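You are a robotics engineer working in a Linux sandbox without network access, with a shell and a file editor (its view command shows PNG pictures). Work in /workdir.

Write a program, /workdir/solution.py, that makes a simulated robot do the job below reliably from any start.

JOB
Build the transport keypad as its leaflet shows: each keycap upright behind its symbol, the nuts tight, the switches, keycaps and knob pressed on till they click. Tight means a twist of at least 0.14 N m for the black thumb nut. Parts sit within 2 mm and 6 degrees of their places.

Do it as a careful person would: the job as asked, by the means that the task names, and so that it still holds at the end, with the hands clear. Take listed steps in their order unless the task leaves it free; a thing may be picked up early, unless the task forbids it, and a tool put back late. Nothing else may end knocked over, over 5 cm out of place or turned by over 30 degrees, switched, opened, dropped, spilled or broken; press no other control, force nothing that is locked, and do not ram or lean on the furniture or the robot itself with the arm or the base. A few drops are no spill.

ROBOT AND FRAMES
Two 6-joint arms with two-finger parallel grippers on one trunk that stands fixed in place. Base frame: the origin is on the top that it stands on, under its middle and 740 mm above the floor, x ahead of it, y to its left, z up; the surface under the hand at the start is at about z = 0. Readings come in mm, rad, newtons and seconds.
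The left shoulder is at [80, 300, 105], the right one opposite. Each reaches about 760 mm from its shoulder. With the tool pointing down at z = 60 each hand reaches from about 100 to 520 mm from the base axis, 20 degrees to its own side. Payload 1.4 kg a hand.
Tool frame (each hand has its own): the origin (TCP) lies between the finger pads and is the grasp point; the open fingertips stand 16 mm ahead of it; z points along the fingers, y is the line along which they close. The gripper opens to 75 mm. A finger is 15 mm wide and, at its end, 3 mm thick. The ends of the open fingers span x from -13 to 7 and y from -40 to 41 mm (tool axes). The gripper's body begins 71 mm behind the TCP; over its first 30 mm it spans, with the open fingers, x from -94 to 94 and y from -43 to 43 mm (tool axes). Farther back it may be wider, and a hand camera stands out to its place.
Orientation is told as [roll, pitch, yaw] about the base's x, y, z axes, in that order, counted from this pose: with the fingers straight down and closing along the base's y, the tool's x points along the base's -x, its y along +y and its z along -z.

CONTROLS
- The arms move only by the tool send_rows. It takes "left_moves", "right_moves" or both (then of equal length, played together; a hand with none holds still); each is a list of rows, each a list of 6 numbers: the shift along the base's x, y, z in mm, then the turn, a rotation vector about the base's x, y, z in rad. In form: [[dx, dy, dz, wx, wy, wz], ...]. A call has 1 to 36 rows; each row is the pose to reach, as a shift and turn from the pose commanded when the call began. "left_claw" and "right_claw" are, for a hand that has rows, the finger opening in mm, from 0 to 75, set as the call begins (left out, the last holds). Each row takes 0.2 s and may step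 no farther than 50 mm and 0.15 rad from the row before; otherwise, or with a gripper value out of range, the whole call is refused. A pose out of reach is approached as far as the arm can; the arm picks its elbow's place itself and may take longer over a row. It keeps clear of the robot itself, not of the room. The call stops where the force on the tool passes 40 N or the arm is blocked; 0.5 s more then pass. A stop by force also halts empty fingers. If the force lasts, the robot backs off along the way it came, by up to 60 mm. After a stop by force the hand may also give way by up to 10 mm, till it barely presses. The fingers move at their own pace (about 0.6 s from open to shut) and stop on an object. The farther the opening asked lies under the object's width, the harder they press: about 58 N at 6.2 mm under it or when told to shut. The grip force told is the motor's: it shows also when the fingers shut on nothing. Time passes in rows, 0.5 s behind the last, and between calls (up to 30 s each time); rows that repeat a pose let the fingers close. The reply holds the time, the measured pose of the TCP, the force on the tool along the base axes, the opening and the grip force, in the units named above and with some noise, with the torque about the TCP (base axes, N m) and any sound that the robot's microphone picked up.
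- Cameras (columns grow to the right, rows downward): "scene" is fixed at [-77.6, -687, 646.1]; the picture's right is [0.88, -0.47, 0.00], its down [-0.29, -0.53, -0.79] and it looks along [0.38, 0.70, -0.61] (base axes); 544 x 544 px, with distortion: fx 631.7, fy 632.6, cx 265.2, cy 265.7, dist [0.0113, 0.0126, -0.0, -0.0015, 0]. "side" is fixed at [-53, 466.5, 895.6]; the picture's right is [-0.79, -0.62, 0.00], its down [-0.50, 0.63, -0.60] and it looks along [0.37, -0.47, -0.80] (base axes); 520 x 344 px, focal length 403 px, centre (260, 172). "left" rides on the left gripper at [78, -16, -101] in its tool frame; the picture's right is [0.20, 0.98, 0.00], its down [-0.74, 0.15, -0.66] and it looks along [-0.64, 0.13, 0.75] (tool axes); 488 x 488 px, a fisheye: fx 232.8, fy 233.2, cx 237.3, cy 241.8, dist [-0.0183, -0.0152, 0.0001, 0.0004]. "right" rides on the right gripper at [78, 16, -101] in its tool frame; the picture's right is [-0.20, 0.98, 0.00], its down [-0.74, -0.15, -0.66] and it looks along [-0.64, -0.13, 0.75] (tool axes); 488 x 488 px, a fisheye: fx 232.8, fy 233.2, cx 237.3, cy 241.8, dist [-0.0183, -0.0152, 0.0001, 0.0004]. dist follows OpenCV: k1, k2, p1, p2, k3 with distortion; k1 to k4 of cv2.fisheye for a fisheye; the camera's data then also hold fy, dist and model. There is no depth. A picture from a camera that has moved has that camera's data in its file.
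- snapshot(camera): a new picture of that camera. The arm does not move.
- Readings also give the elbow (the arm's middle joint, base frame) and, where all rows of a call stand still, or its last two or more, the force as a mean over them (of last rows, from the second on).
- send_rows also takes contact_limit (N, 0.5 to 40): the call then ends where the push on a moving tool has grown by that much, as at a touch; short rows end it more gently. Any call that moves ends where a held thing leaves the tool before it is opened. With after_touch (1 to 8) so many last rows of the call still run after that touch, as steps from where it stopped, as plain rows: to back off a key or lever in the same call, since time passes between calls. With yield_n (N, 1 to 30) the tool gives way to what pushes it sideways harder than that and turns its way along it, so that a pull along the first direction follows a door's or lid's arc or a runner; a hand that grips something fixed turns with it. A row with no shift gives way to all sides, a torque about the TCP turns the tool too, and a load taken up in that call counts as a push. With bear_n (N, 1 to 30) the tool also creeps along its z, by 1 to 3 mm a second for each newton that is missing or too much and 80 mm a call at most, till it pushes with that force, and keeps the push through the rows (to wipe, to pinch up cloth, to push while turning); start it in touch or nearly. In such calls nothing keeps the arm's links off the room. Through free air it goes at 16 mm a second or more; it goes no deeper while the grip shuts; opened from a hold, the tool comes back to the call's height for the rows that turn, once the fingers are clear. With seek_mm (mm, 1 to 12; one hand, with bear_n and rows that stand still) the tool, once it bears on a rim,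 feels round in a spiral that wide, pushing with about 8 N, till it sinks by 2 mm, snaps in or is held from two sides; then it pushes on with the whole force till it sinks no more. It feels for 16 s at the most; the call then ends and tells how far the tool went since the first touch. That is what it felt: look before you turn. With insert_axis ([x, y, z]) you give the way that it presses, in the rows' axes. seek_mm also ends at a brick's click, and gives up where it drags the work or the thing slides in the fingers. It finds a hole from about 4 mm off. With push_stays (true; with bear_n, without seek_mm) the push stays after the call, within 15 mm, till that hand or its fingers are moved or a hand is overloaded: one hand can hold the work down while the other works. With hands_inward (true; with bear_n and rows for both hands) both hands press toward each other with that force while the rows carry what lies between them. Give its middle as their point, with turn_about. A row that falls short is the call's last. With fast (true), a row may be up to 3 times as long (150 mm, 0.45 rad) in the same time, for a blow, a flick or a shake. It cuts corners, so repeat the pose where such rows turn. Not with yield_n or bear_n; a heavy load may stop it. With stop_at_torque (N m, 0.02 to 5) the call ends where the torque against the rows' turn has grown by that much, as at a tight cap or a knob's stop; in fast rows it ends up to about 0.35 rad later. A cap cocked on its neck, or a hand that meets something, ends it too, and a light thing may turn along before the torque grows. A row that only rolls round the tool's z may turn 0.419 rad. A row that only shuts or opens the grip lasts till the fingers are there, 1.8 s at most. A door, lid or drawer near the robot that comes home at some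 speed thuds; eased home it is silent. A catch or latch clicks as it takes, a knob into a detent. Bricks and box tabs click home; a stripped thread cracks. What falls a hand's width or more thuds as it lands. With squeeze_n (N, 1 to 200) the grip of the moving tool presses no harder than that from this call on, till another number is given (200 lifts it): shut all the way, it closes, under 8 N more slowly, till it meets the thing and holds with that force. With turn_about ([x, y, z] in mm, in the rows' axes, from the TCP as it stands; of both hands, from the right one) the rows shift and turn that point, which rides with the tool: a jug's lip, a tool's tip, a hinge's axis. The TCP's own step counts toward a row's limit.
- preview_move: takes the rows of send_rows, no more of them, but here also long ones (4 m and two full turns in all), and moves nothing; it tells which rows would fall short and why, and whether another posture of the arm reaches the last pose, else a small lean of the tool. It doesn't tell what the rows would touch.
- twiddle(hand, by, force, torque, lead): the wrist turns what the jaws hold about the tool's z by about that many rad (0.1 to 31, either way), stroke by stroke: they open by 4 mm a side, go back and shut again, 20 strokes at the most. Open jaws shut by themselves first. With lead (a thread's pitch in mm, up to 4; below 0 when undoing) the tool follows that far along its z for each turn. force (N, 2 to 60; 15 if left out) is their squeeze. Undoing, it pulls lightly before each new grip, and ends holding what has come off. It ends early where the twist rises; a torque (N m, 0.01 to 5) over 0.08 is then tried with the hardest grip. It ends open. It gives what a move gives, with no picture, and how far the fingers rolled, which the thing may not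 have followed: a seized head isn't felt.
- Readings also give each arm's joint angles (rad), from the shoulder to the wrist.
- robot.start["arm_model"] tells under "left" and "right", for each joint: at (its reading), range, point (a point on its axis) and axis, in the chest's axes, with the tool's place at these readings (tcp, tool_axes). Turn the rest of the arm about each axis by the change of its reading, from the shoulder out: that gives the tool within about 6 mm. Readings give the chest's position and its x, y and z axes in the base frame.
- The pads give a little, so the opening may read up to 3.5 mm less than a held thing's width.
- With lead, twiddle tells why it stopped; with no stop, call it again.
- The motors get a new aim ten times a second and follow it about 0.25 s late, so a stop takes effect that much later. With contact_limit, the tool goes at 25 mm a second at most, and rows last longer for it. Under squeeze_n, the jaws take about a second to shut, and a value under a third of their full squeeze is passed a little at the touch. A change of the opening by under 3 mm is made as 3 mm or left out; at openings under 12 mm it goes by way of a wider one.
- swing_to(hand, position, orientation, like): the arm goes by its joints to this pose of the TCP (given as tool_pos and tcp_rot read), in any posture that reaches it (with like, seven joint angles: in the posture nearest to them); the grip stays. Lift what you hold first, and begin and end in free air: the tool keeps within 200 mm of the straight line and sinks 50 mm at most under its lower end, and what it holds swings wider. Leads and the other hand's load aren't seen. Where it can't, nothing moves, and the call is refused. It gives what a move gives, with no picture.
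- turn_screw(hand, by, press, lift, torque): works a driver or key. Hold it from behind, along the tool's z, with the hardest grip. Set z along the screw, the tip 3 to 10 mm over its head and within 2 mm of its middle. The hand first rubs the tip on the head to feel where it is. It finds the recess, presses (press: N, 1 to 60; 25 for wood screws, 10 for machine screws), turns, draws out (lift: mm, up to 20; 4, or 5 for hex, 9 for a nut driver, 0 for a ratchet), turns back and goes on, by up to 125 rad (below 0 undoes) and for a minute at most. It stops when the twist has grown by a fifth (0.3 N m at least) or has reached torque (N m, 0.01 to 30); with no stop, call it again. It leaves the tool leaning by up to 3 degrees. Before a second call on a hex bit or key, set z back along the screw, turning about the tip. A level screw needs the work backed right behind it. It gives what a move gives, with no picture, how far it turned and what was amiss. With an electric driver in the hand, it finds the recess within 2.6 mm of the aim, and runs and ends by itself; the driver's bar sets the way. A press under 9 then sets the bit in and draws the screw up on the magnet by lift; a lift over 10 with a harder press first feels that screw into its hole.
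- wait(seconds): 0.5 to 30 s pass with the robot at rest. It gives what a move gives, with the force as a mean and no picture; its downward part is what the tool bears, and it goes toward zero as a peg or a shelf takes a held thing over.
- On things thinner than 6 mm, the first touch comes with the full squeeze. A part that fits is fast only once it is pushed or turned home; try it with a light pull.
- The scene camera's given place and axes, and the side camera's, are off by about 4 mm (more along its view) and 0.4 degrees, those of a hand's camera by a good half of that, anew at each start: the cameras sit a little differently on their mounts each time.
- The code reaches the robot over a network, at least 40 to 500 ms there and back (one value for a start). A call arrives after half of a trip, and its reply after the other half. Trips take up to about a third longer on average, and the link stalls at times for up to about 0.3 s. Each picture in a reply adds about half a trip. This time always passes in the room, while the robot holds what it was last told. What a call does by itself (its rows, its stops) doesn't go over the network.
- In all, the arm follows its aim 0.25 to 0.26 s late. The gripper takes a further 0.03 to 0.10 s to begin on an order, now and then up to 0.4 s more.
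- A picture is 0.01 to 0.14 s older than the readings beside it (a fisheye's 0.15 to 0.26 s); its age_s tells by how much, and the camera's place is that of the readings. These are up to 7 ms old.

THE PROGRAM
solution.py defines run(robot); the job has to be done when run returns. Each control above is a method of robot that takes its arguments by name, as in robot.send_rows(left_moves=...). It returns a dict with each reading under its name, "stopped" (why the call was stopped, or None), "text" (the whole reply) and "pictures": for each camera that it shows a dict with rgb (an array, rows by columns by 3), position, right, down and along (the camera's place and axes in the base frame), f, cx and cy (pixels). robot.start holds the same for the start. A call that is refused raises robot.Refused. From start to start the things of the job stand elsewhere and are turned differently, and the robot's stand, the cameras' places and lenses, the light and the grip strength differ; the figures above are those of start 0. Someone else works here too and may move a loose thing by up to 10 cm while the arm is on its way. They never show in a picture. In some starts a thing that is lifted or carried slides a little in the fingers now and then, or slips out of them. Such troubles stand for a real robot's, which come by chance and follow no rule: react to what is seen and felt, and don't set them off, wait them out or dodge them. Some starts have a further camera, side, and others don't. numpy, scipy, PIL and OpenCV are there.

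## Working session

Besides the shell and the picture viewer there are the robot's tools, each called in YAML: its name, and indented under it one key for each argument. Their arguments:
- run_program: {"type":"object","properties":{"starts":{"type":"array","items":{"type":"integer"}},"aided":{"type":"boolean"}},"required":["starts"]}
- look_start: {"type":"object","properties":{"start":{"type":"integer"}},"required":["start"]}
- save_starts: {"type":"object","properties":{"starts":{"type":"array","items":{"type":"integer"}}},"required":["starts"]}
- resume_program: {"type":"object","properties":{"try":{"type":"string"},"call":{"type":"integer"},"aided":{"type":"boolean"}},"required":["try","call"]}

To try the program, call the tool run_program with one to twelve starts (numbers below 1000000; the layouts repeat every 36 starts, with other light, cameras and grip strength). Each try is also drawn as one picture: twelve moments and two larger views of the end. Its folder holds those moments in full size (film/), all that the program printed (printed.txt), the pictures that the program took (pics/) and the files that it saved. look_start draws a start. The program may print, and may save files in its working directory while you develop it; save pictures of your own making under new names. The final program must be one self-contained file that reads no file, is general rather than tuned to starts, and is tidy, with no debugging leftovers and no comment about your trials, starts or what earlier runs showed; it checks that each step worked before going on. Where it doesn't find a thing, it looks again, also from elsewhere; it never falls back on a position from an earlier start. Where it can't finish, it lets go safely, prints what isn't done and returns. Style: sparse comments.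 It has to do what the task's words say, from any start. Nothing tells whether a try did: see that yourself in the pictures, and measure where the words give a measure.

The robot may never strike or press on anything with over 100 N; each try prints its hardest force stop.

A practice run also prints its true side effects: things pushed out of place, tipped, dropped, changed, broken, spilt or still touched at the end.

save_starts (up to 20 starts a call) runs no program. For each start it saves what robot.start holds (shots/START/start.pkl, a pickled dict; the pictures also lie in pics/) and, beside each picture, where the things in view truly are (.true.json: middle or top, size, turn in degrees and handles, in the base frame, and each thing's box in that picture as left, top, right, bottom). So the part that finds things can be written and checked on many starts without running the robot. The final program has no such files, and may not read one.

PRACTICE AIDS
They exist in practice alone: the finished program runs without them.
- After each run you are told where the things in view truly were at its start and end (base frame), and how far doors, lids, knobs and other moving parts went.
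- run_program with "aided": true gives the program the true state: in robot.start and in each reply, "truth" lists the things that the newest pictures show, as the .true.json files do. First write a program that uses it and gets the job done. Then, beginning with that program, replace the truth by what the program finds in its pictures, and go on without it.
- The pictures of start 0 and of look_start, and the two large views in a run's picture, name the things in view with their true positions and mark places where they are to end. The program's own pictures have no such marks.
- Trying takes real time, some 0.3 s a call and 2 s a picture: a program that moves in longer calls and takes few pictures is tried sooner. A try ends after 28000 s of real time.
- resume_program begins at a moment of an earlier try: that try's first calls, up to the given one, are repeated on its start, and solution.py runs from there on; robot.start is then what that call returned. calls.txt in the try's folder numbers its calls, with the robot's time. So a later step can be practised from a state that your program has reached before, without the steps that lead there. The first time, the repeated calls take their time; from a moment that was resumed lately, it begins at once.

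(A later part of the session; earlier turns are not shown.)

```bash
cd /workdir && sed -n 520,1060p keypad.py
```

```text
        self.P -= K @ info @ PH.T
        self.P = (self.P + self.P.T) / 2
        change = K @ pull
        for member in self.members:
            member.shift(change[member.slot])


def covariance(spread):
    spread = np.asarray(spread, float)
    return np.diag(spread ** 2) if spread.ndim == 1 else spread


class Form:
    """A shape that stands upright and looks the same in so many turns."""

    def __init__(self, shape, turns=1):
        corners = np.vstack([s.A for s in shape])
        self.shape, self.turns, self.size, self.bottom = shape, turns, np.ptp(corners, axis=0), corners[:, 2].min()
        self.quarters = at(yaw=np.arange(max(4 // turns, 1)) * np.pi / 2)


class Thing(Form):
    """A body whose pose T is kept relative to its parent: the table, a hand or another thing.

    play is the spread by which it may shift there unnoticed.
    trail holds the places where it has been missed since it was last held."""

    def __init__(self, belief, kind, shape):
        super().__init__(shape)
        self.belief, self.kind, self.large = belief, kind, self.size[0] > 100
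        self.parent = self.T = self.play = None
        self.slot, self.trail = belief.join(self, 6), []

    def put(self, T, spread, parent=None, play=NUDGED):
        self.T, self.parent, self.play = T, parent, covariance(play)
        self.belief.reset(self.slot, spread)

    def lose(self):
        self.trail.append(apply(self.pose, (0, 0, 8)))
        self.T = self.parent = None

    def loosen(self, spread):
        self.belief.loosen(self.slot, spread)

    def shift(self, change):
        if self.T is not None:
            self.T = self.T @ twist(change)

    @property
    def known(self):
        return self.T is not None and (not isinstance(self.parent, Thing) or self.parent.known)

    @property
    def pose(self):
        return self.parent.pose @ self.T if self.parent else self.T

    def jacobian(self):
        J = carry(self.T) @ self.parent.jacobian() if self.parent else np.zeros((6, len(self.belief.P)))
        J[:, self.slot] += np.eye(6)
        return J


class Hand:
    """Where a hand and its camera truly are, given the readings.

    The errors are: foot pose, joint offsets, backlash, sag, a local remainder and the camera's mount."""

    SPREAD = np.array([[8, 6, 3, .02, .02, .001], [.03] * 6, [.003] * 6, [.012] * 6,
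                       [.3, .3, .3, .003, .003, .003], [2, 2, 3, .006, .006, .006]])

    def __init__(self, belief, name, start):
        self.belief, self.name, self.slot = belief, name, belief.join(self, 36)
        belief.reset(self.slot, self.SPREAD.ravel())
        self.errors, self.play = np.zeros((6, 6)), np.zeros(6)
        self.read = self.reading(start)
        self.q, self.width = inverse(name, self.read), start[name + '_width']
        lens = inv(self.read) @ Picture(start['pictures'][name]).T
        self.mount = se3(lens[:3, :3], (78, 16 if name == 'right' else -16, -101))

    def reading(self, reply):
        R = Rotation.from_euler('xyz', reply[self.name + '_tcp_rot']).as_matrix()
        return se3(R @ DOWN, reply[self.name + '_tool_pos'])

    def shift(self, change):
        """Correct the errors; the larger the step, the less the filter's linear reckoning is to be trusted."""
        self.errors += change.reshape(6, 6)
        self.belief.loosen(self.slot, 0.3 * abs(change) * (np.arange(36) < 12))

    def follow(self, read):
        """Take a new reading: the backlash follows the joints and the local remainder fades."""
        q = inverse(self.name, read)
        self.play = np.clip(self.play + (q - self.q) / 0.003, -1, 1)
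        fresh = 1 - np.exp(-abs(q - self.q).max() / 0.15)
        keep, P = np.sqrt(1 - fresh), self.belief.P
        local = slice(self.slot.start + 24, self.slot.start + 30)
        self.errors[4] *= keep
        P[local] *= keep
        P[:, local] *= keep
        drift = np.repeat([.01, .01, .01, .01, 1, 0], 6)
        self.belief.loosen(self.slot, self.SPREAD.ravel() * drift * np.sqrt(fresh))
        self.read, self.q = read, q

    def chain(self, q):
        foot = at(*FEET[self.name]) @ twist(self.errors[0])
        frames = forward(foot, q)
        load = (frames[5][:3, 3] + frames[6][:3, 3]) / 2
        moment = np.array([np.cross(load - F[:3, 3], (0, 0, -1)) @ F[:3, a] / 300 for F, a in zip(frames, AXES)])
        frames = forward(foot, q + self.errors[1] + self.errors[2] * self.play + self.errors[3] * moment)
        return foot, frames, moment, frames[6] @ twist(self.errors[4])

    @property
    def pose(self):
        return self.chain(self.q)[-1]

    @property
    def lens(self):
        return self.mount @ twist(self.errors[5])

    def jacobian(self):
        foot, frames, moment, T = self.chain(self.q)
        joints = np.stack([carry(inv(F) @ T)[:, 3 + a] for F, a in zip(frames, AXES)], 1)
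        J = np.zeros((6, len(self.belief.P)))
        J[:, self.slot][:, :30] = np.c_[carry(inv(foot) @ T), joints, joints * self.play, joints * moment, np.eye(6)]
        return J

    def camera_jacobian(self):
        J = carry(self.lens) @ self.jacobian()
        J[:, self.slot][:, 30:] += np.eye(6)
        return J

    def room(self, T):
        """How far the joints are from their limits at true tool poses, in rad."""
        foot = at(*FEET[self.name])
        q = inverse(self.name, foot @ inv(foot @ twist(self.errors[0])) @ T) - self.errors[1]
        return np.minimum(q - LOW, HIGH - q).min(-1)

    def as_read(self, goal):
        """The reading at which the hand is truly at goal."""
        read = goal
        for _ in range(3):
            read = read @ inv(self.chain(inverse(self.name, read))[-1]) @ goal
        return read


# ---------------------------------------------------------------- moving an arm

def stance(hand, T):
    """A tool pose as swing, reach and height of the wrist, and the wrist's three angles."""
    C, q = apply(T, WRIST) - FEET[hand], inverse(hand, T)
    return np.array([q[0], np.hypot(C[0], C[1]), C[2], q[1] + q[2] + q[3] - np.pi, q[4], q[5]])


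def from_stance(hand, s):
    R = rz(s[0]) @ ry(s[3]) @ rx(s[4]) @ rz(s[5]) @ DOWN
    return se3(R, FEET[hand] + rz(s[0]) @ (s[1], 0, s[2]) - R @ WRIST)


def drawn_in(hand, s):
    """The pose of a stance, drawn toward the arm's foot or else pitched outward as far as its reach requires."""
    s = s.copy()
    for _ in range(200):
        T = from_stance(hand, s)
        q = inverse(hand, T)
        if q[3] < HIGH[3] and q[2] > LOW[2]:
            break
        if s[1] > 200 and (s[3] < 0.45 or q[2] <= LOW[2]):
            s[1] -= 2
        else:
            s[3] -= 0.01
    return T


def sweep(hand, start, end, step=32.):
    """Poses that lead round the arm's foot from start to end."""
    a, b = stance(hand, start), stance(hand, end)
    fine = [drawn_in(hand, a + (b - a) * t) for t in np.linspace(0, 1, 9)]
    moves = np.array([untwist(inv(A) @ B) for A, B in zip(fine, fine[1:])])
    n = int(8 * max(norm(moves[:, :3]).max() / step, norm(moves[:, 3:]).max() / 0.13) + 0.999)
    marks = np.r_[(np.arange(n) + 0.5) / n, 1] if n > 1 else [1]
    return [drawn_in(hand, a + (b - a) * t) for t in marks]


def through(hand, marks, step):
    legs = [sweep(hand, A, B, step) for A, B in zip(marks, marks[1:]) if abs(A - B).max() > 0.01]
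    return sum(legs, []) or marks[-1:]


def spaced(start, path, pace):
    """The path with poses put in where a step is too long for one row."""
    poses = []
    for A, B in zip([start, *path], path):
        step = untwist(inv(A) @ B)
        n = int(max(norm(step[:3]) / 48, norm(step[3:]) / 0.145) / pace) + 1
        poses += [A @ twist(step * k / n) for k in range(1, n)] + [B]
    return poses


class Setback(Exception):
    """A step went wrong and may be tried again."""


class Stuck(Exception):
    """The job can't go on."""


class Arm(Hand):
    def __init__(self, robot, belief, name):
        super().__init__(belief, name, robot.start)
        self.robot, self.aim, self.sunk, self.reply = robot, self.read, 0., robot.start
        self.held, self.grasp, self.clicked, self.cast, self.failures = None, 0., False, np.zeros(3), []

    def take(self, reply):
        self.reply, self.width = reply, reply[self.name + '_width']
        self.clicked |= 'snap' in (reply.get('heard') or '')
        self.follow(self.reading(reply))
        return reply

    def send(self, path, claw=None, **options):
        """Run poses given as readings. The robot counts from its own aim, which is tracked here."""
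        if claw is not None:
            options[self.name + '_claw'] = float(claw)
        path = spaced(self.aim, path, 3 if options.get('fast') else 1)
        for k in range(0, len(path), 36):
            part = path[k:k + 36]
            rows = [np.r_[T[:3, 3] - self.aim[:3, 3], rotvec(T[:3, :3] @ self.aim[:3, :3].T)].tolist() for T in part]
            reply = self.take(self.robot.send_rows(**{self.name + '_moves': rows}, **options))
            stopped = reply['stopped'] or "robot's body" in reply['text']
            self.aim, self.sunk = (self.read, 0.) if stopped else (part[-1], self.sunk)
            behind = norm(untwist(inv(self.aim) @ self.read) * np.repeat([1, 150], 3))
            short = 'out of reach' in reply['text'] and behind > 15
            if self.held and self.width < self.grasp - 5:
                lost, self.held = self.held, None
                lost.lose()
                raise Setback(f'the {lost.kind} slipped out')
            if stopped or short:
                return False
        return True

    def hold(self, part, T):
        """The jaws centre and square a part; it can slide and swing only in their plane."""
        self.held, self.grasp, part.trail = part, self.width, []
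        A = carry(at(z=2 - TIP) @ T)
        spread = (1, .5, 1, .04, .04, .02) if part.large else (.4, .15, .35, .005, .01, .005)
        part.put(T, A @ covariance(spread) @ A.T, self, A @ covariance((.8, .03, 1.2, .01 * part.large, .05, 0)) @ A.T)

    def press(self, *goals, step=32., hold=1, **options):
        """Go through true poses; the last may lie beyond what the tool touches."""
        path = through(self.name, [self.aim, *map(self.as_read, goals)], step)
        return self.send(path + path[-1:] * hold, **options)

    def move(self, *goals, **options):
        if self.press(*goals, **options):
            self.trim()

    def trim(self):
        """In free air, learn how far the arm rests off its aim."""
        self.aim, self.sunk = self.aim @ twist(0.5 * untwist(inv(self.aim) @ self.read)), 0.

    def steer(self, goal, gain=(0.9, 0.9, 0.9), **options):
        """A step to goal that makes up for where the arm rests. No gain in height keeps up a push."""
        lag, shift = rotvec(self.read[:3, :3] @ self.aim[:3, :3].T), (self.read - self.aim)[:3, 3] * gain
        self.aim, self.sunk = se3(turn(0.7 * lag) @ self.aim[:3, :3], self.aim[:3, 3] + shift), self.sunk + shift[2]
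        return self.press(goal, **{'hold': 0, **options})

    def miss(self, goal, span=0.):
        """How far the tool is off goal: across, at up to span from it, and in height."""
        d = (self.pose - goal)[:3, 3]
        return norm(d[:2]) + span * abs(rotvec(self.pose[:3, :3] @ goal[:3, :3].T)[2]), d[2]

    def settle(self, goal, across=0.5, height=1., span=0., **options):
        for _ in range(6):
            miss = self.miss(goal, span)
            if miss[0] < across and abs(miss[1]) < height or self.sunk > 14:
                break
            self.steer(goal, **options)

    def lower(self, goal, start, across=0.5, span=0.):
        """Feel down from start over goal till something bears the tool; gives its height over goal."""
        self.settle(up(goal, start), across, 1.5, span)
        z = self.miss(goal)[1]
        while self.miss(goal)[1] - z < 8 and z > -14 and not self.clicked:
            z -= 2.5 if z > start - 9 else 5
            self.steer(up(goal, z), (0.9, 0.9, 0))
        return self.miss(goal)[1]

    def push(self, forces):
        """Push down harder and harder till a click is heard, then stop."""
        start = self.read
        for force in forces:
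            if self.clicked or self.reply['stopped'] or norm((self.read - start)[:3, 3]) > 5:
                break
            goal = loaded(self.name, self.read, force)
            self.send(sweep(self.name, self.aim, goal, 10) + [goal])
        self.ease()
        return self.clicked

    def ease(self, rise=0.):
        """Stop pressing on whatever the tool touches, which steering may have taken for a lag."""
        self.aim, self.sunk = up(self.aim, -max(self.sunk, 0)), 0.
        self.send(sweep(self.name, self.aim, up(self.read, rise), 15))

    def stay(self, rows=2, **options):
        return self.send([self.aim] * rows, **options)

    @property
    def torque(self):
        return self.reply[self.name + '_ft_torque'][2]

    def picture(self):
        return Picture(self.robot.snapshot(camera=self.name)['pictures'][self.name])


# ---------------------------------------------------------------- measuring

ASKEW = (10, 10, 8, .2, .12, .1)
LARGE = {'base': ([BASE_TOP], LYING), 'board': ([18], ASKEW),
         'plate': ([RAIL_TOP + PLATE], (10, 10, .3, .004, .004, .1))}
DROPPED = {'base': ([BASE_TOP + 3], ASKEW), 'board': ([6, 18, 32], ASKEW), 'plate': ([4, 18, 32], ASKEW)}
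NEAR, GRAIN = 240, 3.5


def tint(rgb):
    light = np.log(np.maximum(rgb, 0) + 10.)
    return light - light.mean(-1, keepdims=True)


def material(tints):
    return norm(tints[..., None, :] - tint(np.array([TABLE, WOOD, NAVY, GREEN]))).argmin(-1)


def colour_cast(pic):
    """How a camera tints the grey table top."""
    rgb = pic.rgb[20:240:3, 60:-60:3].reshape(-1, 3)
    tints, cast = tint(rgb[rgb.min(1) > 50]) - tint(TABLE), np.zeros(3)
    for radius in (0.2, 0.15, 0.1):
        cast = np.median(np.vstack([tints[norm(tints - cast) < radius], cast]), 0)
    return cast


def local_mean(image, mask, sigma):
    """A picture blurred within a mask."""
    weight = np.broadcast_to(mask.T, image.T.shape).T * 1.
    return ndimage.gaussian_filter(image * weight, sigma) / (ndimage.gaussian_filter(weight, sigma) + 1e-9)


def enclose(evidence, centres, size, bands, within):
    """Match, cell and turn of the row of boxes with most evidence in an inner band and least in an outer one."""
    half = int(np.hypot(*np.add(size, (2 * max(np.abs(centres)) + 32, 32))) / 2 / GRAIN)
    Q = np.stack(np.meshgrid(*[GRAIN * np.arange(-half, half + 1)] * 2), -1)
    edge = np.min([(abs(Q - (x, 0)) - np.divide(size, 2)).max(-1) for x in centres], 0)
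    inner, outer = ((edge > low) & (edge < high) for low, high in bands)
    kernel, best = np.float32(inner / inner.sum() - outer / outer.sum()) / 2, (0, 0, 0)
    for yaw in np.arange(-90, 90, 3):
        if abs(yaw * DEG) < within:
            turned = cv2.warpAffine(kernel, cv2.getRotationMatrix2D((half, half), -float(yaw), 1), kernel.shape)
            match = cv2.filter2D(np.float32(evidence), -1, turned, borderType=cv2.BORDER_CONSTANT)
            best = max(best, (match.max(), match.argmax(), yaw * DEG))
    return best


def roughness(thing, Z):
    """What no picture tells better: in a small thing, an error of size passes for distance."""
    coarse = 0.4 / thing.size[0]
    ray = np.r_[inv(Z)[:3, 3] * coarse, 0, 0, 0]
    return covariance(np.maximum(FLOOR, np.repeat([0, coarse], 3))) + np.outer(ray, ray)


class View:
    """One picture of a hand's camera, against which things are measured."""

    def __init__(self, arm, things, pic=None):
        self.arm, self.things, self.pic = arm, things, pic or arm.picture()

    @property
    def camera(self):
        return self.arm.pose @ self.arm.lens

    def scene(self, *without):
        to_camera = inv(self.camera)
        return [(fingers(self.arm.width, 1.2), inv(self.arm.lens))] + [
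            (t.shape, to_camera @ t.pose) for t in self.things if t.known and t not in without]

    def accept(self, H, fit, floor):
        blunt = inv(np.eye(6) + fit.info @ covariance(floor))
        self.arm.belief.update(H, blunt @ fit.info, blunt @ fit.pull)

    def fit_fingers(self):
        Z, P = inv(self.arm.lens), self.arm.belief.P
        H = np.zeros((6, len(P)))
        H[:, self.arm.slot][:, 30:] = -carry(Z)
        slack = H @ P @ H.T + covariance(FLOOR)
        fit = Fit(self.pic, fingers(self.arm.width), Z, slack, ground=(150, 130, 100), reach=(8, 4, 2))
        if fit.score > 0.5:
            self.accept(H, fit, FLOOR)

    def fit(self, thing, shifts=()):
        """The best fit of a thing near its expected place, or a clearly better one at shifts along its length."""
        Z = inv(self.camera) @ thing.pose
        H = thing.jacobian() - carry(Z) @ self.arm.camera_jacobian()
        S = H @ self.arm.belief.P @ H.T
        doubt, others = np.sqrt(np.diag(S)) * np.repeat([1, thing.size[0] / 2], 3), self.scene(thing)
        S = S + roughness(thing, Z)
        shape = shaded(thing.shape) if thing is self.arm.held and not thing.large else thing.shape
        start = search(self.pic, shape, Z, np.clip(3 * doubt[:2].max(), 4, 16 + 12 * thing.large), others, TABLE)[1]
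        tries = [(start, (3, 2, 2))]
        if thing.large and doubt.max() > 1.5:
            tries += [(T, (12, 8, 5, 3, 2)) for T in (start, Z)]
        fit = max((Fit(self.pic, shape, Z, S, others, TABLE, reach, T) for T, reach in tries), key=lambda f: f.count)
        loose = S + covariance((PITCH, 0, 0, 0, 0, 0))
        for rival in [Fit(self.pic, shape, Z, loose, others, TABLE, (3, 2, 2), fit.T @ at(x)) for x in shifts]:
            if rival.count * rival.score > 1.2 * fit.count * fit.score:
                fit = rival
        step = untwist(inv(Z) @ fit.T)
        fit.surprise = step @ np.linalg.solve(S, step)
        return H, fit

    def plates_on(self, thing):
        return [t for t in self.things if t.parent is thing and t.kind == 'plate']

    def see(self, thing, least=0.42):
        """Measure a thing. The base's edge is easily taken for its shadow's, so the plate on it comes first."""
        if any(self.measure(thing, plate, 0.65) for plate in self.plates_on(thing)):
            self.measure(thing, thing, least, (0,))
            return True
        return self.measure(thing, thing, least)

    def measure(self, thing, shown, least, scales=(0, 1, 15)):
        """Measure a thing by what shows of it, where it is expected or else as far off as it may have shifted."""
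        belief, enough = thing.belief, 12
        kept = belief.P.copy()
        for scale in scales:
            thing.loosen(scale * thing.play)
            H, fit = self.fit(shown, (-PITCH, PITCH) if thing.kind == 'base' and len(scales) > 1 else ())
            if fit.score > least and fit.count > enough and fit.surprise < 25:
                self.accept(H, fit, roughness(shown, inv(self.camera) @ shown.pose))
                return True
            if fit.surprise < 25:
                enough, least = max(enough, 1.3 * fit.count), max(least, 0.5)
        belief.P = kept
        return False

    def covers(self, thing):
        """Whether enough of a thing shows near by to judge it."""
        x, y = np.meshgrid(*[np.linspace(-0.4, 0.4, 5) * side for side in thing.size[:2]])
        P = apply(inv(self.camera) @ thing.pose, np.stack([x, y, 0 * x + 8 * (not thing.large)], -1).reshape(-1, 3))
        hidden = cast(self.scene(thing), unit(P))[0] < norm(P) - 15
        shows = self.pic.inside(self.pic.pixel(P), 10) & ~hidden & (norm(P) < NEAR + 110 * thing.large)
        return shows.mean() > (0.5 if thing.large else 0.9)

    def trial(self, thing, T, spread):
        """How a loose thing would fit if it lay near T; what is believed stays as it is."""
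        belief = thing.belief
        kept = thing.T, belief.P.copy()
        thing.put(T, spread)
        fit = self.fit(thing)[1]
        fit.count += sum(self.fit(plate)[1].count for plate in self.plates_on(thing))
        thing.T, belief.P = kept
        return fit

    def rivals(self, thing, T):
        """Poses in which a large thing looks much as it does at T."""
        if thing.kind not in LARGE:
            return [T]
        about = at(KEYS[3] * (thing.kind == 'plate'))
        steps = (0, 1, -1) if thing.kind == 'base' else (0, 1, -1, 2, -2)
        return [T @ about @ at(k * PITCH, yaw=yaw) @ inv(about) for k in steps for yaw in (0, np.pi)]

    def confirm(self, part):
        """See a loose part, making sure of its kind and of how it lies; it is lost if it isn't there."""
        if not part.large and part.trail and part.onward is None:
            lie, T = self.make_out(at(*part.T[:3, 3]), part.lies[:1], part.lies, part)
            if lie in part.lies[1:]:
                part.rest(lie)
                part.put(T, LYING)
        poses, merits, spread = [part.T], np.zeros(1), LYING
        if part.large:
            poses, spread = self.rivals(part, part.T), part.haunts[1]
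            merits = np.array([self.trial(part, T, np.array(spread) / 3).count for T in poses])
            merits[0] *= 1.02
        elif part.onward is None:
            fitted = self.camera @ self.trial(part, part.T, (2, 2, .5, .01, .01, .1)).T
            poses, merits = part.T @ part.quarters, -np.array([self.unlike(part, T) for T in fitted @ part.quarters])
        if merits.argmax():
            part.put(poses[merits.argmax()], spread)
        if merits.max() > -0.5 and self.see(part):
            return True
        part.lose()
        return False

    def overhead(self, z, grain, far):
        """The picture laid onto a level plane: places, colours, and colours and heights as expected."""
        C, steps = self.camera, np.arange(-far, far, grain)
        P = np.stack(np.broadcast_arrays(C[0, 3] + steps, C[1, 3] + steps[:, None], z), -1)
        rays = unit(apply(inv(C), P))
        uv = self.pic.pixel(rays)
        depth, expected = np.full(P.shape[:2], np.inf), np.full(P.shape, -1.)
        k = self.pic.inside(uv) & (norm(P - C[:3, 3]) < np.hypot(far, C[2, 3]))
        depth[k], expected[k], _ = cast(self.scene(), rays[k], TABLE)
        height = np.maximum(C[2, 3] + (rays @ C[2, :3]) * depth, 0)
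        return P, self.pic.sample(uv), expected, np.where(expected[..., 0] < 0, np.inf, height)

    def outlines(self, thing, z, within):
        """Poses at height z in which a large thing encloses unexplained colour of its own, or its holes the dark."""
        P, rgb, expected, height = self.overhead(z, GRAIN, 480)
        own, shows = material(tint(thing.shape[0].colour)), height < z + 2
        colour = np.where(material(tint(rgb) - self.arm.cast) == own, material(tint(expected)) != own, -1.)
        covered = any(t.parent is thing for t in self.things)
        found = [(0, *enclose(colour * shows, [0], thing.size[:2], ((-12 if covered else -200, 0), (4, 16)), within))]
        if thing.kind == 'plate':
            light = np.nan_to_num(np.log((rgb.mean(-1) + 10) / (expected.mean(-1) + 10)))
            dark = np.tanh((local_mean(light, shows, 4) - light) / 0.06)
            holes = np.subtract(KEYS, KEYS[3])
            found.append((KEYS[3], *enclose(dark * shows, holes, (14, 14), ((-8, -1), (1, 7)), within)))
        top = thing.shape[0].A[:, 2].max()
        return [at(*P.reshape(-1, 3)[k, :2], z - top, yaw) @ at(-x) for x, match, k, yaw in found if match > 0.4]

    def looks_like(self, thing):
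        """Whether a large thing's face shows in its own colour."""
        Z = inv(self.camera) @ thing.pose
        x, y = np.meshgrid(*[np.linspace(-0.45, 0.45, 12) * side for side in thing.size[:2]])
        rays = unit(apply(Z, np.stack([x, y, 0 * x + thing.shape[0].A[:, 2].max()], -1)))
        uv, face = self.pic.pixel(rays), thing.shape[0].colours[-1]
        expected = cast([(thing.shape, Z), *self.scene(thing)], rays.reshape(-1, 3))[1]
        shows = (expected == face).all(-1) & self.pic.inside(uv).ravel()
        own = material(tint(self.pic.sample(uv)) - self.arm.cast).ravel() == material(tint(face))
        return own[shows].sum() > 0.5 * shows.sum() and tilt_of(thing.pose) < 0.8

    def find_large(self, thing, heights, spread, within=np.inf):
        poses = [T for z in heights for guess in self.outlines(thing, z, within) for T in self.rivals(thing, guess)]
        if poses:
            thing.put(max(poses, key=lambda T: self.trial(thing, T, spread).count), spread)
            if not (self.see(thing, 0.55) and self.looks_like(thing)):
                thing.T = None

    def spots(self):
        """Places, best first, where something small shows that is not known."""
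        P, rgb, _, height = self.overhead(16, 2, 220)
        light = np.log(rgb + 10.) - np.log(cv2.medianBlur(rgb.astype(np.uint8), 25) + 10.)
        known = ndimage.binary_dilation(height > TRAY_TOP + 1, iterations=2)
        odd = norm(light - 0.7 * light.mean(-1, keepdims=True)) * ~known
        odd = ndimage.gaussian_filter(np.minimum(odd, 0.35), 2.5)
```

```bash
cd /workdir && sed -n 1060,1520p keypad.py
```

```text
        odd = ndimage.gaussian_filter(np.minimum(odd, 0.35), 2.5)
        peaks = (odd == ndimage.maximum_filter(odd, 11)) & (odd > 0.1) & (norm(P - self.camera[:3, 3]) < NEAR)
        return P[peaks][np.argsort(-odd[peaks])]

    def strangeness(self, points, size):
        """How much colour and corners that nothing known accounts for show round points; NaN out of sight."""
        level, grain, eye = 25, 0.8, self.camera[:3, 3]
        P, rgb, expected, height = self.overhead(level, grain, 200)
        shows = (expected[..., 0] >= 0) & (abs(height - BASE_TOP) > 0.1)
        meant = np.log(np.where(shows[..., None], expected, rgb) + 20)
        light = np.log(cv2.GaussianBlur(rgb, (0, 0), 0.6) + 20)
        faces, odd = np.where(shows, np.round(4 * meant) @ (1, 30, 900), 0), light - cv2.GaussianBlur(meant, (0, 0), 1)
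        for face in np.unique(faces):
            odd[faces == face] -= np.median(odd[faces == face], 0)
        grey = odd.mean(-1)
        colour = np.maximum(norm(odd - grey[..., None]) / 0.12 - 1, abs(grey) / 0.3 - 1.7)
        colour = ndimage.grey_opening(np.clip(colour, 0, 1) * shows, 3)
        slope = np.stack(np.gradient(light.mean(-1)), -1)
        plain = shows & (ndimage.morphological_gradient(faces, 7) == 0)
        u, v = np.moveaxis(unit(slope), -1, 0) * np.clip(norm(slope) / 0.02 - 0.5, 0, 1) * plain
        uu, vv, uv, colour = (cv2.GaussianBlur(a, (0, 0), 0.35 * size / grain) for a in (u * u, v * v, u * v, colour))
        strange = (uu + vv) / 2 - np.hypot((uu - vv) / 2, uv) + 0.3 * colour
        places = (eye + (points - eye) * ((eye[2] - level) / (eye[2] - points[:, 2:])) - P[0, 0])[:, 1::-1].T / grain
        hidden = ndimage.map_coordinates(np.minimum(height, 999), places, order=0, cval=999) > points[:, 2] + 8
        return np.where(hidden, np.nan, ndimage.map_coordinates(strange, places, order=1))

    def unlike(self, thing, T, blur=0.):
        """How far the picture's colours lie from those of a small thing at T."""
        Z, steps = inv(self.camera) @ T, np.linspace(-7, 7, 19)
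        rays = unit(apply(Z, np.stack(np.broadcast_arrays(steps, steps[:, None], min(thing.size[2], 15) - 1), -1)))
        _, colour, owner = cast([(thing.shape, Z), self.scene()[0]], rays.reshape(-1, 3))
        k = (owner == 0).reshape(rays.shape[:2])
        if k.mean() < 0.6:
            return np.inf
        soft = lambda rgb, sigma: local_mean(rgb, k, (sigma, sigma, 0))[k]
        seen, meant = self.pic.sample(self.pic.pixel(rays)), np.nan_to_num(colour, nan=125).reshape(rays.shape)
        spread = np.hypot(norm(Z[:3, 3]) / 200, blur)
        light = np.log((soft(seen, blur) + 20).mean(1) / (soft(meant, spread) + 20).mean(1))
        hue = norm(tint(soft(seen, blur + 3)) - self.arm.cast - tint(soft(meant, blur + 3))).mean()
        return hue + 0.5 * light.std() + 0.2 * max(abs(light.mean()) - 0.3, 0)

    def misfit(self, shape, T, centre, others):
        """How ill a small shape at T accounts for the patch round centre, whatever the light on its surroundings."""
        centre = apply(inv(self.camera), centre)
        steps = np.linspace(-17, 17, 33) * self.pic.f[0] / norm(centre)
        uv = self.pic.pixel(centre) + np.stack(np.meshgrid(steps, steps), -1)
        _, colour, owner = cast([(shape, inv(self.camera) @ T), *others], self.pic.ray(uv).reshape(-1, 3), TABLE)
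        seen = self.pic.sample(uv).reshape(-1, 3) + 20
        meant = np.where(np.isnan(colour), seen.mean(1, keepdims=True), colour + 20) * np.exp(self.arm.cast)
        for index in np.unique(owner):
            gain = seen[owner == index] / meant[owner == index]
            meant[owner == index] *= np.median(gain, 0) if index else np.clip(np.median(gain.mean(1)), 0.6, 1.5)
        light = np.log(seen / ndimage.gaussian_filter(meant.reshape(uv.shape[:2] + (3,)), (1.2, 1.2, 0)).reshape(-1, 3))
        return norm(light - 0.5 * light.mean(1, keepdims=True)).mean()

    def matches(self, lie, place, others, period, most):
        """The best fits of a small thing near a place, among its turns up to period."""
        yaws = np.arange(0, min(period, 2 * np.pi / lie.turns) - 0.01, np.pi / 8)
        guesses = inv(self.camera) @ place @ at(yaw=yaws)
        scores, poses = zip(*(search(self.pic, lie.shape, Z, 6, others, TABLE) for Z in guesses))
        peaks = [k for k in np.argsort(scores)[::-1] if scores[k] >= max(np.roll(scores, 1)[k], np.roll(scores, -1)[k])]
        slack = 3, 3, 1, .01, .01, .2
        fits = [Fit(self.pic, lie.shape, poses[k], slack, others, TABLE, (3, 2, 2)) for k in peaks[:most]]
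        return [(fit.score, self.camera @ fit.T) for fit in fits]

    def upright_at(self, lies, place, others):
        """Merit, lie and pose of the upright part that most resembles what shows at a place."""
        rough, guesses = [self.unlike(lie, place, 6) for lie in lies], [(-1, None, place)]
        for lie in (lie for lie, o in zip(lies, rough) if o < min(min(rough) + 0.15, 0.5)):
            (score, T), = self.matches(lie, place, others, np.pi / 2, 1)
            guesses += [(0.3 * score - self.unlike(lie, pose), lie, pose) for pose in T @ lie.quarters]
        return max(guesses, key=lambda g: g[0])

    def make_out(self, place, uprights, lost, *without):
        """The lie and pose of what shows at a place: an upright part, a lost one lying anyhow, or None."""
        others, centre = self.scene(*without), apply(place, (0, 0, 8))
        merit, lie, T = self.upright_at(uprights, place, others)
        lie = lie if merit > -0.2 else None
        if lost and merit < 0.05:
            guesses = [(min(1.8 * self.misfit([], place, centre, others), 0.38), lie, T)]
            for other in dict.fromkeys([*lost, lie or lost[0]]):
                guesses += [(self.misfit(other.shape, pose, centre, others) * (3 - score), other, pose)
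                            for score, pose in self.matches(other, place, others, 2 * np.pi, 4)]
            _, lie, T = min(guesses, key=lambda g: g[0])
        return lie, at(*T[:2, 3], place[2, 3], yaw_of(T))

    def find_small(self, parts, wanted, places):
        """Try each kind of part at every place, but for those where it has been sought in vain."""
        uprights = list(dict.fromkeys(part.lies[0] for part in parts))
        for place in places:
            missing = [p for p in wanted if p.T is None and not p.large
                       and all(norm(q[:2] - place[:2, 3]) > 12 for q in p.trail[1:])]
            if not missing:
                continue
            lie, T = self.make_out(place, uprights, [lie for p in missing if p.trail for lie in p.lies])
            for part in [p for p in missing if lie in p.lies][:1]:
                part.rest(lie)
                part.put(T, LYING)
                if not self.see(part) or norm((part.T - T)[:2, 3]) > 5:
                    part.T = None


# ---------------------------------------------------------------- planning

HULL = np.array([(x, y, z) for x in (-94, 0, 100) for y in (-45, 45) for z in (-71, -115)] + [(0, 0, 0)], float)
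CAMERA = [(x, y, z) for x, z in ((70, -88), (96, -84), (112, -102)) for y in np.linspace(-32, 32, 5)]
HOVER, RISE, RELAY, SPARE = 50, 22, 1.5, 14
TO_HEELS, TO_CAMERA = 32 * DEG, 42 * DEG  # how far a hand can lean over the table


def finger_points(width, margin=2.):
    """Points round the fingers, which widen to a heel at the back, and under the camera."""
    levels = ((13.5, -7.5, 3), (8, -11, 4), (0, -18, 5.5), (-6, -24, 6), (-12, -31, 7), (-19, -38, 9), (-27, -47, 13),
              (-34, -56, 16), (-42, -69, 19), (-49, -82, 22), (-56, -95, 25))
    points = [(x, y, TIP) for x in (-4, 0, 5) for y in (0, 3 + margin)]
    points += [(x, y, z) for z, back, thick in levels
               for x in np.linspace(back - margin, 7 + margin, 5 if z > -15 else 3)
               for y in np.linspace(0, thick + margin, 2 if z > -30 else 3)]
    return np.array([(x, side * (width / 2 + y), z) for x, y, z in points for side in (1, -1)] + CAMERA)


def footprint(thing, margin, step=12):
    """Points all over a thing's underside."""
    x, y = (np.linspace(-half, half, int(2 * half / step) + 2) for half in thing.size[:2] / 2 + margin)
    return np.stack(np.broadcast_arrays(x, y[:, None], thing.bottom), -1).reshape(-1, 3)


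def way(T, width, cost=0., spare=SPARE):
    """A way to grip: the tool's pose, the width there, the opening for it and its cost."""
    return T, width, width + spare, cost


def cross_grips(width, tips, turns=1):
    return [way(down(z=tips + TIP, yaw=k * np.pi / 2), width) for k in range(max(4 // turns, 1))]


def strip_grips(width, places, depths, pitches, spare=SPARE):
    """Grips across a strip at places along it, with the tips at (depth, cost) under its top."""
    return [way(at(x, 0, -depth, yaw) @ se3(ry(pitch * DEG), (0, 0, 0)) @ down(z=TIP), width,
                (x / 70) ** 2 + (pitch / 20) ** 2 + cost, spare)
            for x in places for yaw in (0, np.pi) for pitch in pitches for depth, cost in depths]


def base_lie():
    """The base is taken by its middle support."""
    ways = [way(down(z=BASE_TOP + 1 + TIP, yaw=k * np.pi / 2), (36, 8)[k % 2], 0.5 * (k % 2)) for k in range(4)]
    return Lie(base_shape(), ways)


def board_lie():
    """The board is taken by its edges, else by two spacers."""
    pitches = -24, -12, 0, 12, 24
    return Lie(board_shape(), strip_grips(50, range(-90, 91, 15), ((4.6, 0), (3.2, 0.5)), pitches)
               + strip_grips(34.5, (-52.5, 16.5), ((-1, 2.5),), pitches, spare=8))


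def plate_lie():
    """The plate is taken by its edges, else by the web between two holes, which admit only the fingertips' corners."""
    corner = lambda pitch: se3(ry(pitch * DEG), (4 * np.sign(pitch), 0, 0)) @ down(-6.5 * np.sign(pitch), 0, TIP)
    webs = [way(at(x, 0, -depth, yaw) @ corner(pitch), 9, (x / 70) ** 2 + cost)
            for x in np.add(KEYS[1:-1], PITCH / 2) for yaw in (np.pi / 2, -np.pi / 2)
            for pitch, depth, cost in ((-18, 3.8, 4), (-28, 4.4, 4.5), (14, 2.4, 5.5), (-14, 1.4, 6.5))]
    return Lie(plate_shape(), strip_grips(50, range(-90, 91, 15), ((4, 0), (1, 3)), (0,)) + webs)


def resting(shape, pitch):
    """The pose in which a pitched shape stands on the ground over the origin."""
    corners = np.vstack([s.A for s in shape]) @ ry(pitch).T
    low, high = corners.min(0), corners.max(0)
    return se3(ry(pitch), (-(low[0] + high[0]) / 2, 0, -low[2]))


class Lie(Form):
    """One way in which a part rests. Tipped to onward, it falls nearer to upright."""

    def __init__(self, shape, ways, turns=1, onward=None):
        super().__init__(shape, turns)
        poses, self.widths, self.openings, self.costs = map(np.array, zip(*ways))
        self.spins = at(yaw=np.arange(turns) * 2 * np.pi / turns)
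        self.grips, self.onward = self.spins[:, None] @ poses, onward


def upright(shape, width, tips, turns):
    return Lie(shape, cross_grips(width, tips, turns), turns)


def fallen(shape, width, waist, degrees, turns=1):
    """A part pitched over by degrees; it is gripped at its waist, straight or leaning."""
    T = resting(shape, degrees * DEG)
    shape, middle = [s.moved(T) for s in shape], apply(T, (0, 0, waist))
    depth = lambda lean: min((middle[2] - 2 - 3.7 * np.sin(lean)) / np.cos(lean), 2.5)
    ways = [way(se3(ry(lean), middle) @ down(z=TIP - depth(lean), yaw=yaw), width)
            for lean, yaw in ((0, 0), (0, np.pi), (TO_HEELS, 0), (TO_CAMERA, np.pi))]
    return Lie(shape, ways, turns, resting(shape, -TO_HEELS - TO_CAMERA))


def nut_lies():
    shape = nut_shape()
    return [upright(shape, 20.7, 5.5, 24), fallen(shape, 20.7, 8.3, 90), fallen(shape, 20.7, 8.3, 180, 24)]


def switch_lies():
    whole = switch_shape() + [prism(BLACK, rect(13.4, 13.4), 0.5, 5)]
    return [upright(switch_shape(), 13.1, 7.3, 4), fallen(whole, 15, 6, 72), fallen(whole, 15, 6, 105)]


def cap_lies(name):
    shape = cap_shape(*CAPS[name])
    turns = {'white': 4, 'red': 4, 'purple': 2}.get(name, 1)
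    return [upright(shape, 16.9, 3, turns), fallen(shape, 17.5, 4, 100), fallen(shape, 17.5, 4, 180, 4)]


def knob_lies():
    shape = knob_shape()
    return [upright(shape, 30.7, 6, 24), fallen(shape, 30.7, 8, 90)]


class Part(Thing):
    """A thing that is handled; the first of its lies is the upright one.

    It belongs at seat on home, which it first meets entry higher; once it has sunk to within sunk of the seat,
    forces are tried on it till it clicks."""

    def __init__(self, belief, kind, lies, squeeze, home=None, seat=None, entry=0., sunk=0., forces=()):
        super().__init__(belief, kind, lies[0].shape)
        self.lies, self.squeeze, self.home, self.seat = lies, squeeze, home, seat
        self.entry, self.sunk, self.forces = entry, sunk, forces
        self.origin, self.done = None, False
        self.rest(lies[0])

    def rest(self, lie):
        vars(self).update(vars(lie))

    @property
    def nominal(self):
        return self.home.nominal @ self.seat if self.home else np.eye(4)

    @property
    def haunts(self):
        """The heights at which a large part may lie, and how far off level."""
        return (DROPPED if self.trail else LARGE)[self.kind]

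    @property
    def hover(self):
        return HOVER - self.nominal[2, 3] - self.bottom


class Bench:
    """The work place: what lies where, what the hands reach and how a part can get to its seat."""

    def __init__(self, robot):
        belief, self.dice = Belief(), np.random.default_rng(0)
        self.arms = [Arm(robot, belief, name) for name in FEET]
        self.trays = [Thing(belief, 'rack', tray_shape((-70, 70))), Thing(belief, 'tray', tray_shape(()))]
        self.base = base = Part(belief, 'base', [base_lie()], 60)
        self.board = Part(belief, 'board', [board_lie()], 30, base, at(z=BOARD_TOP), STUD_TOP - BOSS_TOP, 2.5)
        self.plate = plate = Part(belief, 'plate', [plate_lie()], 30, base, at(z=PLATE_TOP),
                                  STUD_TOP - PLATE_TOP + PLATE, 2.5)
        nut, switch = nut_lies(), switch_lies()
        self.nuts = [Part(belief, 'nut', nut, 20, base, at(x, 0, PLATE_TOP), STUD_TOP - PLATE_TOP, 9) for x in STUDS]
        self.switches = [Part(belief, 'switch', switch, 40, plate, at(x, 0, -FLANGE), FLANGE, 2.3, (12, 17, 22))
                         for x in KEYS]
        self.caps = [Part(belief, name, cap_lies(name), 30, plate, at(x, 0, 8.2), 3, 3, (13, 18, 23, 26))
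                     for x, name in zip(KEYS, CAPS)]
        self.knob = Part(belief, 'knob', knob_lies(), 40, self.board, at(ENCODER, 0, 7.8), 10, 5, (13, 18, 23, 27))
        self.small = [*self.nuts, *self.switches, *self.caps, self.knob]
        self.parts = [self.board, plate, *self.small]
        self.things = [*self.trays, base, *self.parts]

    def gap(self, P, *without):
        """How far sets of points stay off the table and the things, up to 20; nothing may pass under a thing."""
        least = np.minimum(P[..., 2], 20)
        for thing in self.things:
            if not thing.known or thing in without:
                continue
            Q = apply(inv(thing.pose), P)
            near = (abs(Q[..., :2]) < thing.size[:2] / 2 + 20).all(-1)
            Q, apart = Q[near], least[near]
            for s in thing.shape:
                if np.ptp(s.A[:, 2]) > 0.1:
                    apart = np.minimum(apart, (Q @ s.N.T - s.d)[:, s.N[:, 2] > -0.5].max(-1))
            least[near] = apart
        return least.min(-1)

    def inset(self, x, y):
        """How far places lie inside the nearer tray's edge."""
        P = np.stack(np.broadcast_arrays(x, y, 0.), -1)
        insets = [(t.size[:2] / 2 - abs(apply(inv(t.T), P)[..., :2])).min(-1) for t in self.trays if t.T is not None]
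        return np.max([P[..., 2] - 99, *insets], 0)

    def ground(self, x, y):
        return TRAY_TOP * (self.inset(x, y) > 0)

    def before_leaflet(self, P):
        """How far points lie before the leaflet, which leans back behind the trays, and how far beside it."""
        Q = P - np.mean([t.T[:3, 3] for t in self.trays], 0)
        return 172 + 0.3 * Q[..., 2] - Q[..., 0], abs(Q[..., 1]) - 260

    def leeway(self, P):
        """How far sets of points stay off the mast, the arms' feet, the sides and the leaflet."""
        x, y, (left, right) = P[..., 0], P[..., 1], (t.T[1, 3] for t in self.trays)
        feet = np.hypot(x - FEET['left'][0], abs(y) - FEET['left'][1]) - 50
        sides = np.minimum(left + 280 - y, y - right + 300)
        return np.min([np.hypot(x, y) - 45, feet, sides, np.maximum(*self.before_leaflet(P))], 0).min(-1)

    def clearance(self, arm, T):
        """How far the gripper's body and the wrist stay off the surroundings, the other arm and their own."""
        wrist = apply(T, WRIST)
        out = (wrist - FEET[arm.name]) * (1, 1, 0)
        P = np.concatenate([apply(T, HULL), (wrist + 100 * unit(out))[..., None, :]], -2)
        other = (P[..., 1] * np.sign(FEET[arm.name][1])).min(-1) + 230
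        return np.min([self.leeway(P), other, norm(out) - 100 - 180 * tilt_of(T)], 0)

    def strain(self, arm, T, rise=0.):
        """The cost of working at tool poses; infinite where they are out of reach or too near the surroundings."""
        room, cost = np.minimum(arm.room(T), arm.room(up(T, rise))), np.full(T.shape[:-2], np.inf)
        room[-T[..., 2, 2] < np.cos(TO_CAMERA + 0.05)] = 0
        clear = self.clearance(arm, T[room > 0])
        cost[room > 0] = np.where(clear > 0, np.exp(-room[room > 0] / 0.1) + np.exp(-abs(clear) / 15), np.inf)
        for failed in arm.failures:
            cost += 2 * (norm((T - failed)[..., :2, 3]) < 10) * (norm((T - failed)[..., :3, :3]).max(-1) < 0.25)
        return cost

    def picking(self, arm, part):
        """The cost of each grip on a part where it lies."""
        T = part.pose @ part.grips
        points = np.array([np.vstack([finger_points(w), finger_points(o)]) for w, o in zip(part.widths, part.openings)])
        earlier = [p for p in self.parts[:(part is not self.base) * (2 - part.large)] if not p.done]
        gap = self.gap(apply(T, points), part, *earlier)
        return self.strain(arm, T, RISE) + part.costs + np.where(gap > -0.3, np.exp(-abs(gap) / 0.7), np.inf)

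    def placing(self, arm, part, poses, ways=slice(None)):
        """The cost of each grip on a part that stands loose at poses."""
        return self.strain(arm, poses[..., None, None, :, :] @ part.grips[:, ways], RISE)

    def tipping(self, arm, part, poses, ways=slice(None)):
        """The cost of each grip on a fallen part that is tipped over at poses."""
        return self.strain(arm, poses[..., None, None, :, :] @ part.onward @ part.grips[:1, ways], RISE)

    def seating(self, arm, part, bases, ways=slice(None)):
        """The cost of each grip on a part at its seat. Keys are gripped across the base; nuts need a stroke."""
        grips = part.nominal @ part.grips[:, ways]
        usable = (abs(grips[..., 1, 1]) > 0.7) | (part.kind in ('plate', 'nut'))
        cost = np.full(bases.shape[:-2] + usable.shape, np.inf)
        cost[..., usable] = self.strain(arm, bases[..., None, :, :] @ grips[usable], part.hover)
        if part.kind == 'nut':
            barred = np.isinf(cost).mean(-2, keepdims=True)
            cost = np.mean([np.roll(cost, k, -2) for k in range(-3, 4)], 0) + 3 * barred - 1
        return cost

    def transfer(self, part, putting, poses):
        """The least cost of taking a part straight to each of poses."""
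        best = np.full(poses.shape[:-2], np.inf)
        for arm in self.arms:
            cost = self.picking(arm, part).min(0)
            ways = np.argsort(cost)[:min(np.isfinite(cost).sum(), 24)]
            if len(ways):
                best = np.minimum(best, (putting(arm, part, poses, ways).min(-2) + cost[ways]).min(-1))
        return best

    def best_grip(self, part, putting, pose):
        """Cost, arm and grip for taking a part straight to pose, and the turn in which it gets there."""
        there = np.array([putting(arm, part, pose) for arm in self.arms])
        costs = np.array([self.picking(arm, part) for arm in self.arms]) + there.min(1, keepdims=True)
        side, spin, way = np.unravel_index(costs.argmin(), costs.shape)
        arrival = part.spins[there[side, :, way].argmin()]
        return costs.min(), self.arms[side], (spin, way), arrival @ inv(part.spins[spin])

    def base_place(self):
        """Where on the table the base serves best, all parts considered, or None."""
        x, y, yaw = grid(np.arange(130, 400, 15), np.arange(-240, 241, 15), np.arange(0, 360, 10) * DEG)
        poses = at(x, y, 0, yaw)
        points = footprint(self.base, 12, 16)
        points = points[abs(points[:, :2] / points[-1, :2]).max(1) > 0.99]
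        poses = poses[norm(apply(poses, points)[..., :2]).min(-1) > 60]
        poses = poses[self.gap(apply(poses, points), self.base) > 0]
        total = self.transfer(self.base, self.placing, poses)
        for part in self.parts:
            poses, total = poses[np.isfinite(total)], total[np.isfinite(total)]
            cost = self.transfer(part, self.seating, poses) if part.T is not None else np.inf
            if not part.large or part.T is None:
                relayed = np.min([self.seating(arm, part, poses).min((-1, -2)) for arm in self.arms], 0)
                cost = np.minimum(cost, RELAY + relayed)
            total = total + cost * (3 if part.large else 1)
        return poses[total.argmin()] if np.isfinite(total).any() else None

    def free_poses(self, part, turns):
        x, y = grid(np.arange(120., 480, 20), np.arange(-500., 501, 20))
        places = at(x, y, self.ground(x, y))[abs(self.inset(x, y)) > 20]
        places = places[self.gap(apply(up(places, 1), footprint(part, 24)), part) > 0.5]
        return (places[:, None] @ at(yaw=np.arange(0, 2 * np.pi / turns - 0.01, np.pi / 6))).reshape(-1, 4, 4)

    def stopover(self, part):
        """A free place to which a hand can take a small part and from which a hand can seat it, or None."""
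        poses = self.free_poses(part, part.turns)
        onward = [(self.placing(arm, part, poses).min(-2) + self.seating(arm, part, self.base.pose).min(0)).min(-1)
                  for arm in self.arms]
        cost = self.transfer(part, self.placing, poses) + np.min(onward, 0)
        cost += norm(poses[:, :2, 3] - part.pose[:2, 3]) / 1000
        return poses[cost.argmin()] if np.isfinite(cost).any() else None

    def turning_place(self, part):
        """A free place over which a hand can lean both ways, and to which it can bring a fallen part, or None."""
        poses = self.free_poses(part, 1)
        leaning = poses[:, None, None] @ np.array([np.eye(4), part.onward])[:, None] @ part.grips[0, 2:]
        cost = np.min([self.strain(arm, leaning, RISE).sum(1).min(-1) for arm in self.arms], 0)
        poses, leaning, cost = (a[np.isfinite(cost)] for a in (poses, leaning, cost))
        cost += np.minimum(self.transfer(part, self.tipping, poses), RELAY + self.transfer(part, self.placing, poses))
        cost += norm(poses[:, :2, 3] - part.pose[:2, 3]) / 300
        for k in np.argsort(cost)[:np.isfinite(cost).sum()]:
            if self.gap(apply(up(leaning[k], 3), finger_points(part.openings[0])), part).min() > 2.5:
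                return poses[k]

    def niches(self, point, size):
        """Places round a point where the middle of something small could rest."""
        steps = np.arange(-110, 111, 2)
        P = np.stack(np.meshgrid(point[0] + steps, point[1] + steps, np.arange(4, 54, 2)), -1).reshape(-1, 1, 3)
        P = P[self.leeway(P) > 25]
        return P[abs(self.gap(P) / size - 0.35) < 0.15, 0]

    def snatch(self, part, centre):
        """Cost, arm, tool pose and opening for taking a small part from above, however it lies at centre."""
        opening = part.lies[0].size[0] + 18
        yaw, aside, rise = grid(np.arange(0, 360, 15) * DEG, np.arange(-4, 5, 2), np.arange(-6, 7, 1.5))
        T = down(*centre[:2], centre[2] + rise + TIP, yaw) @ at(aside)
        gap = self.gap(apply(T, np.vstack([finger_points(w) for w in np.linspace(10, opening, 4)])), part)
        cost = (aside / 5) ** 2 + (rise / 5 + 0.6) ** 2 + np.where(gap > 0, np.exp(-abs(gap)), np.inf)
        cost += 0.2 * np.cos(2 * yaw + self.dice.uniform(0, 6))
        costs = np.array([cost + self.strain(arm, T, RISE) for arm in self.arms])
        side, k = np.unravel_index(costs.argmin(), costs.shape)
        return costs.min(), self.arms[side], T[k], opening

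    def landing(self, arm, part, lean):
        """A free pose near by, leaning so far, to which a hand can take the small part that it holds."""
        poses = self.free_poses(part, 1) @ se3(ry(-lean), (0, 0, 9)) @ at(z=-9)
        T = poses @ inv(part.T)
        cost = self.strain(arm, T, RISE) + abs(norm(poses[:, :2, 3] - part.pose[:2, 3]) - 50) / 500
        ranked = np.argsort(cost)[:300]
        cramped = self.gap(apply(up(T[ranked], 8), finger_points(arm.width + SPARE)), part) < 2
        return poses[ranked[np.argmin(cost[ranked] + 9 * cramped)]]

    def vantage(self, arm, point, roll):
        """A tool pose from which the hand's camera has a near view of a point, and its cost."""
        swing = np.arctan2(*(point - FEET[arm.name])[1::-1])
        pitch, turned, far = grid((0, 0.2, 0.4, 0.6), np.arange(-1.5, 1.6, 0.3), (75, 100, 130, 170))
        T = np.array([se3(rz(swing) @ ry(-a) @ rz(b) @ DOWN, point) for a, b in zip(pitch, turned)]) @ at(-25, 0, -far)
        cost = self.strain(arm, T) + pitch + 0.5 * (turned - roll) ** 2 + far / 50
        cost[self.gap(apply(T, finger_points(75))) < 15] = np.inf
        return cost.min(), T[cost.argmin()]

    def route(self, arm, goal):
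        """Readings that lead up, back from the leaflet, across and down to goal, as low and direct as is clear."""
        points, ends = finger_points(arm.width + SPARE), (arm.pose, goal)
        if arm.held:
            points = np.vstack([points, apply(arm.held.T, footprint(arm.held, 2))])
        readings, options, bulky = (arm.aim, arm.as_read(goal)), [], arm.held and arm.held.large
        backs = [at(x=min(self.before_leaflet(apply(T, points))[0].min() - 10, 0) * bool(bulky)) for T in ends]
        reaches = (0, 500), (0, 380), (0, 330), (0, 280), (0, 230), (260, 260)
        for height, radius in itertools.product((30, 42, 54, 70, 85)[0 if self.base.known else 3:], reaches):
            above = [up(read, max(height - apply(T, points)[:, 2].min(), 0)) for read, T in zip(readings, ends)]
            outer = [stance(arm.name, back @ read) for back, read in zip(backs, above)]
```

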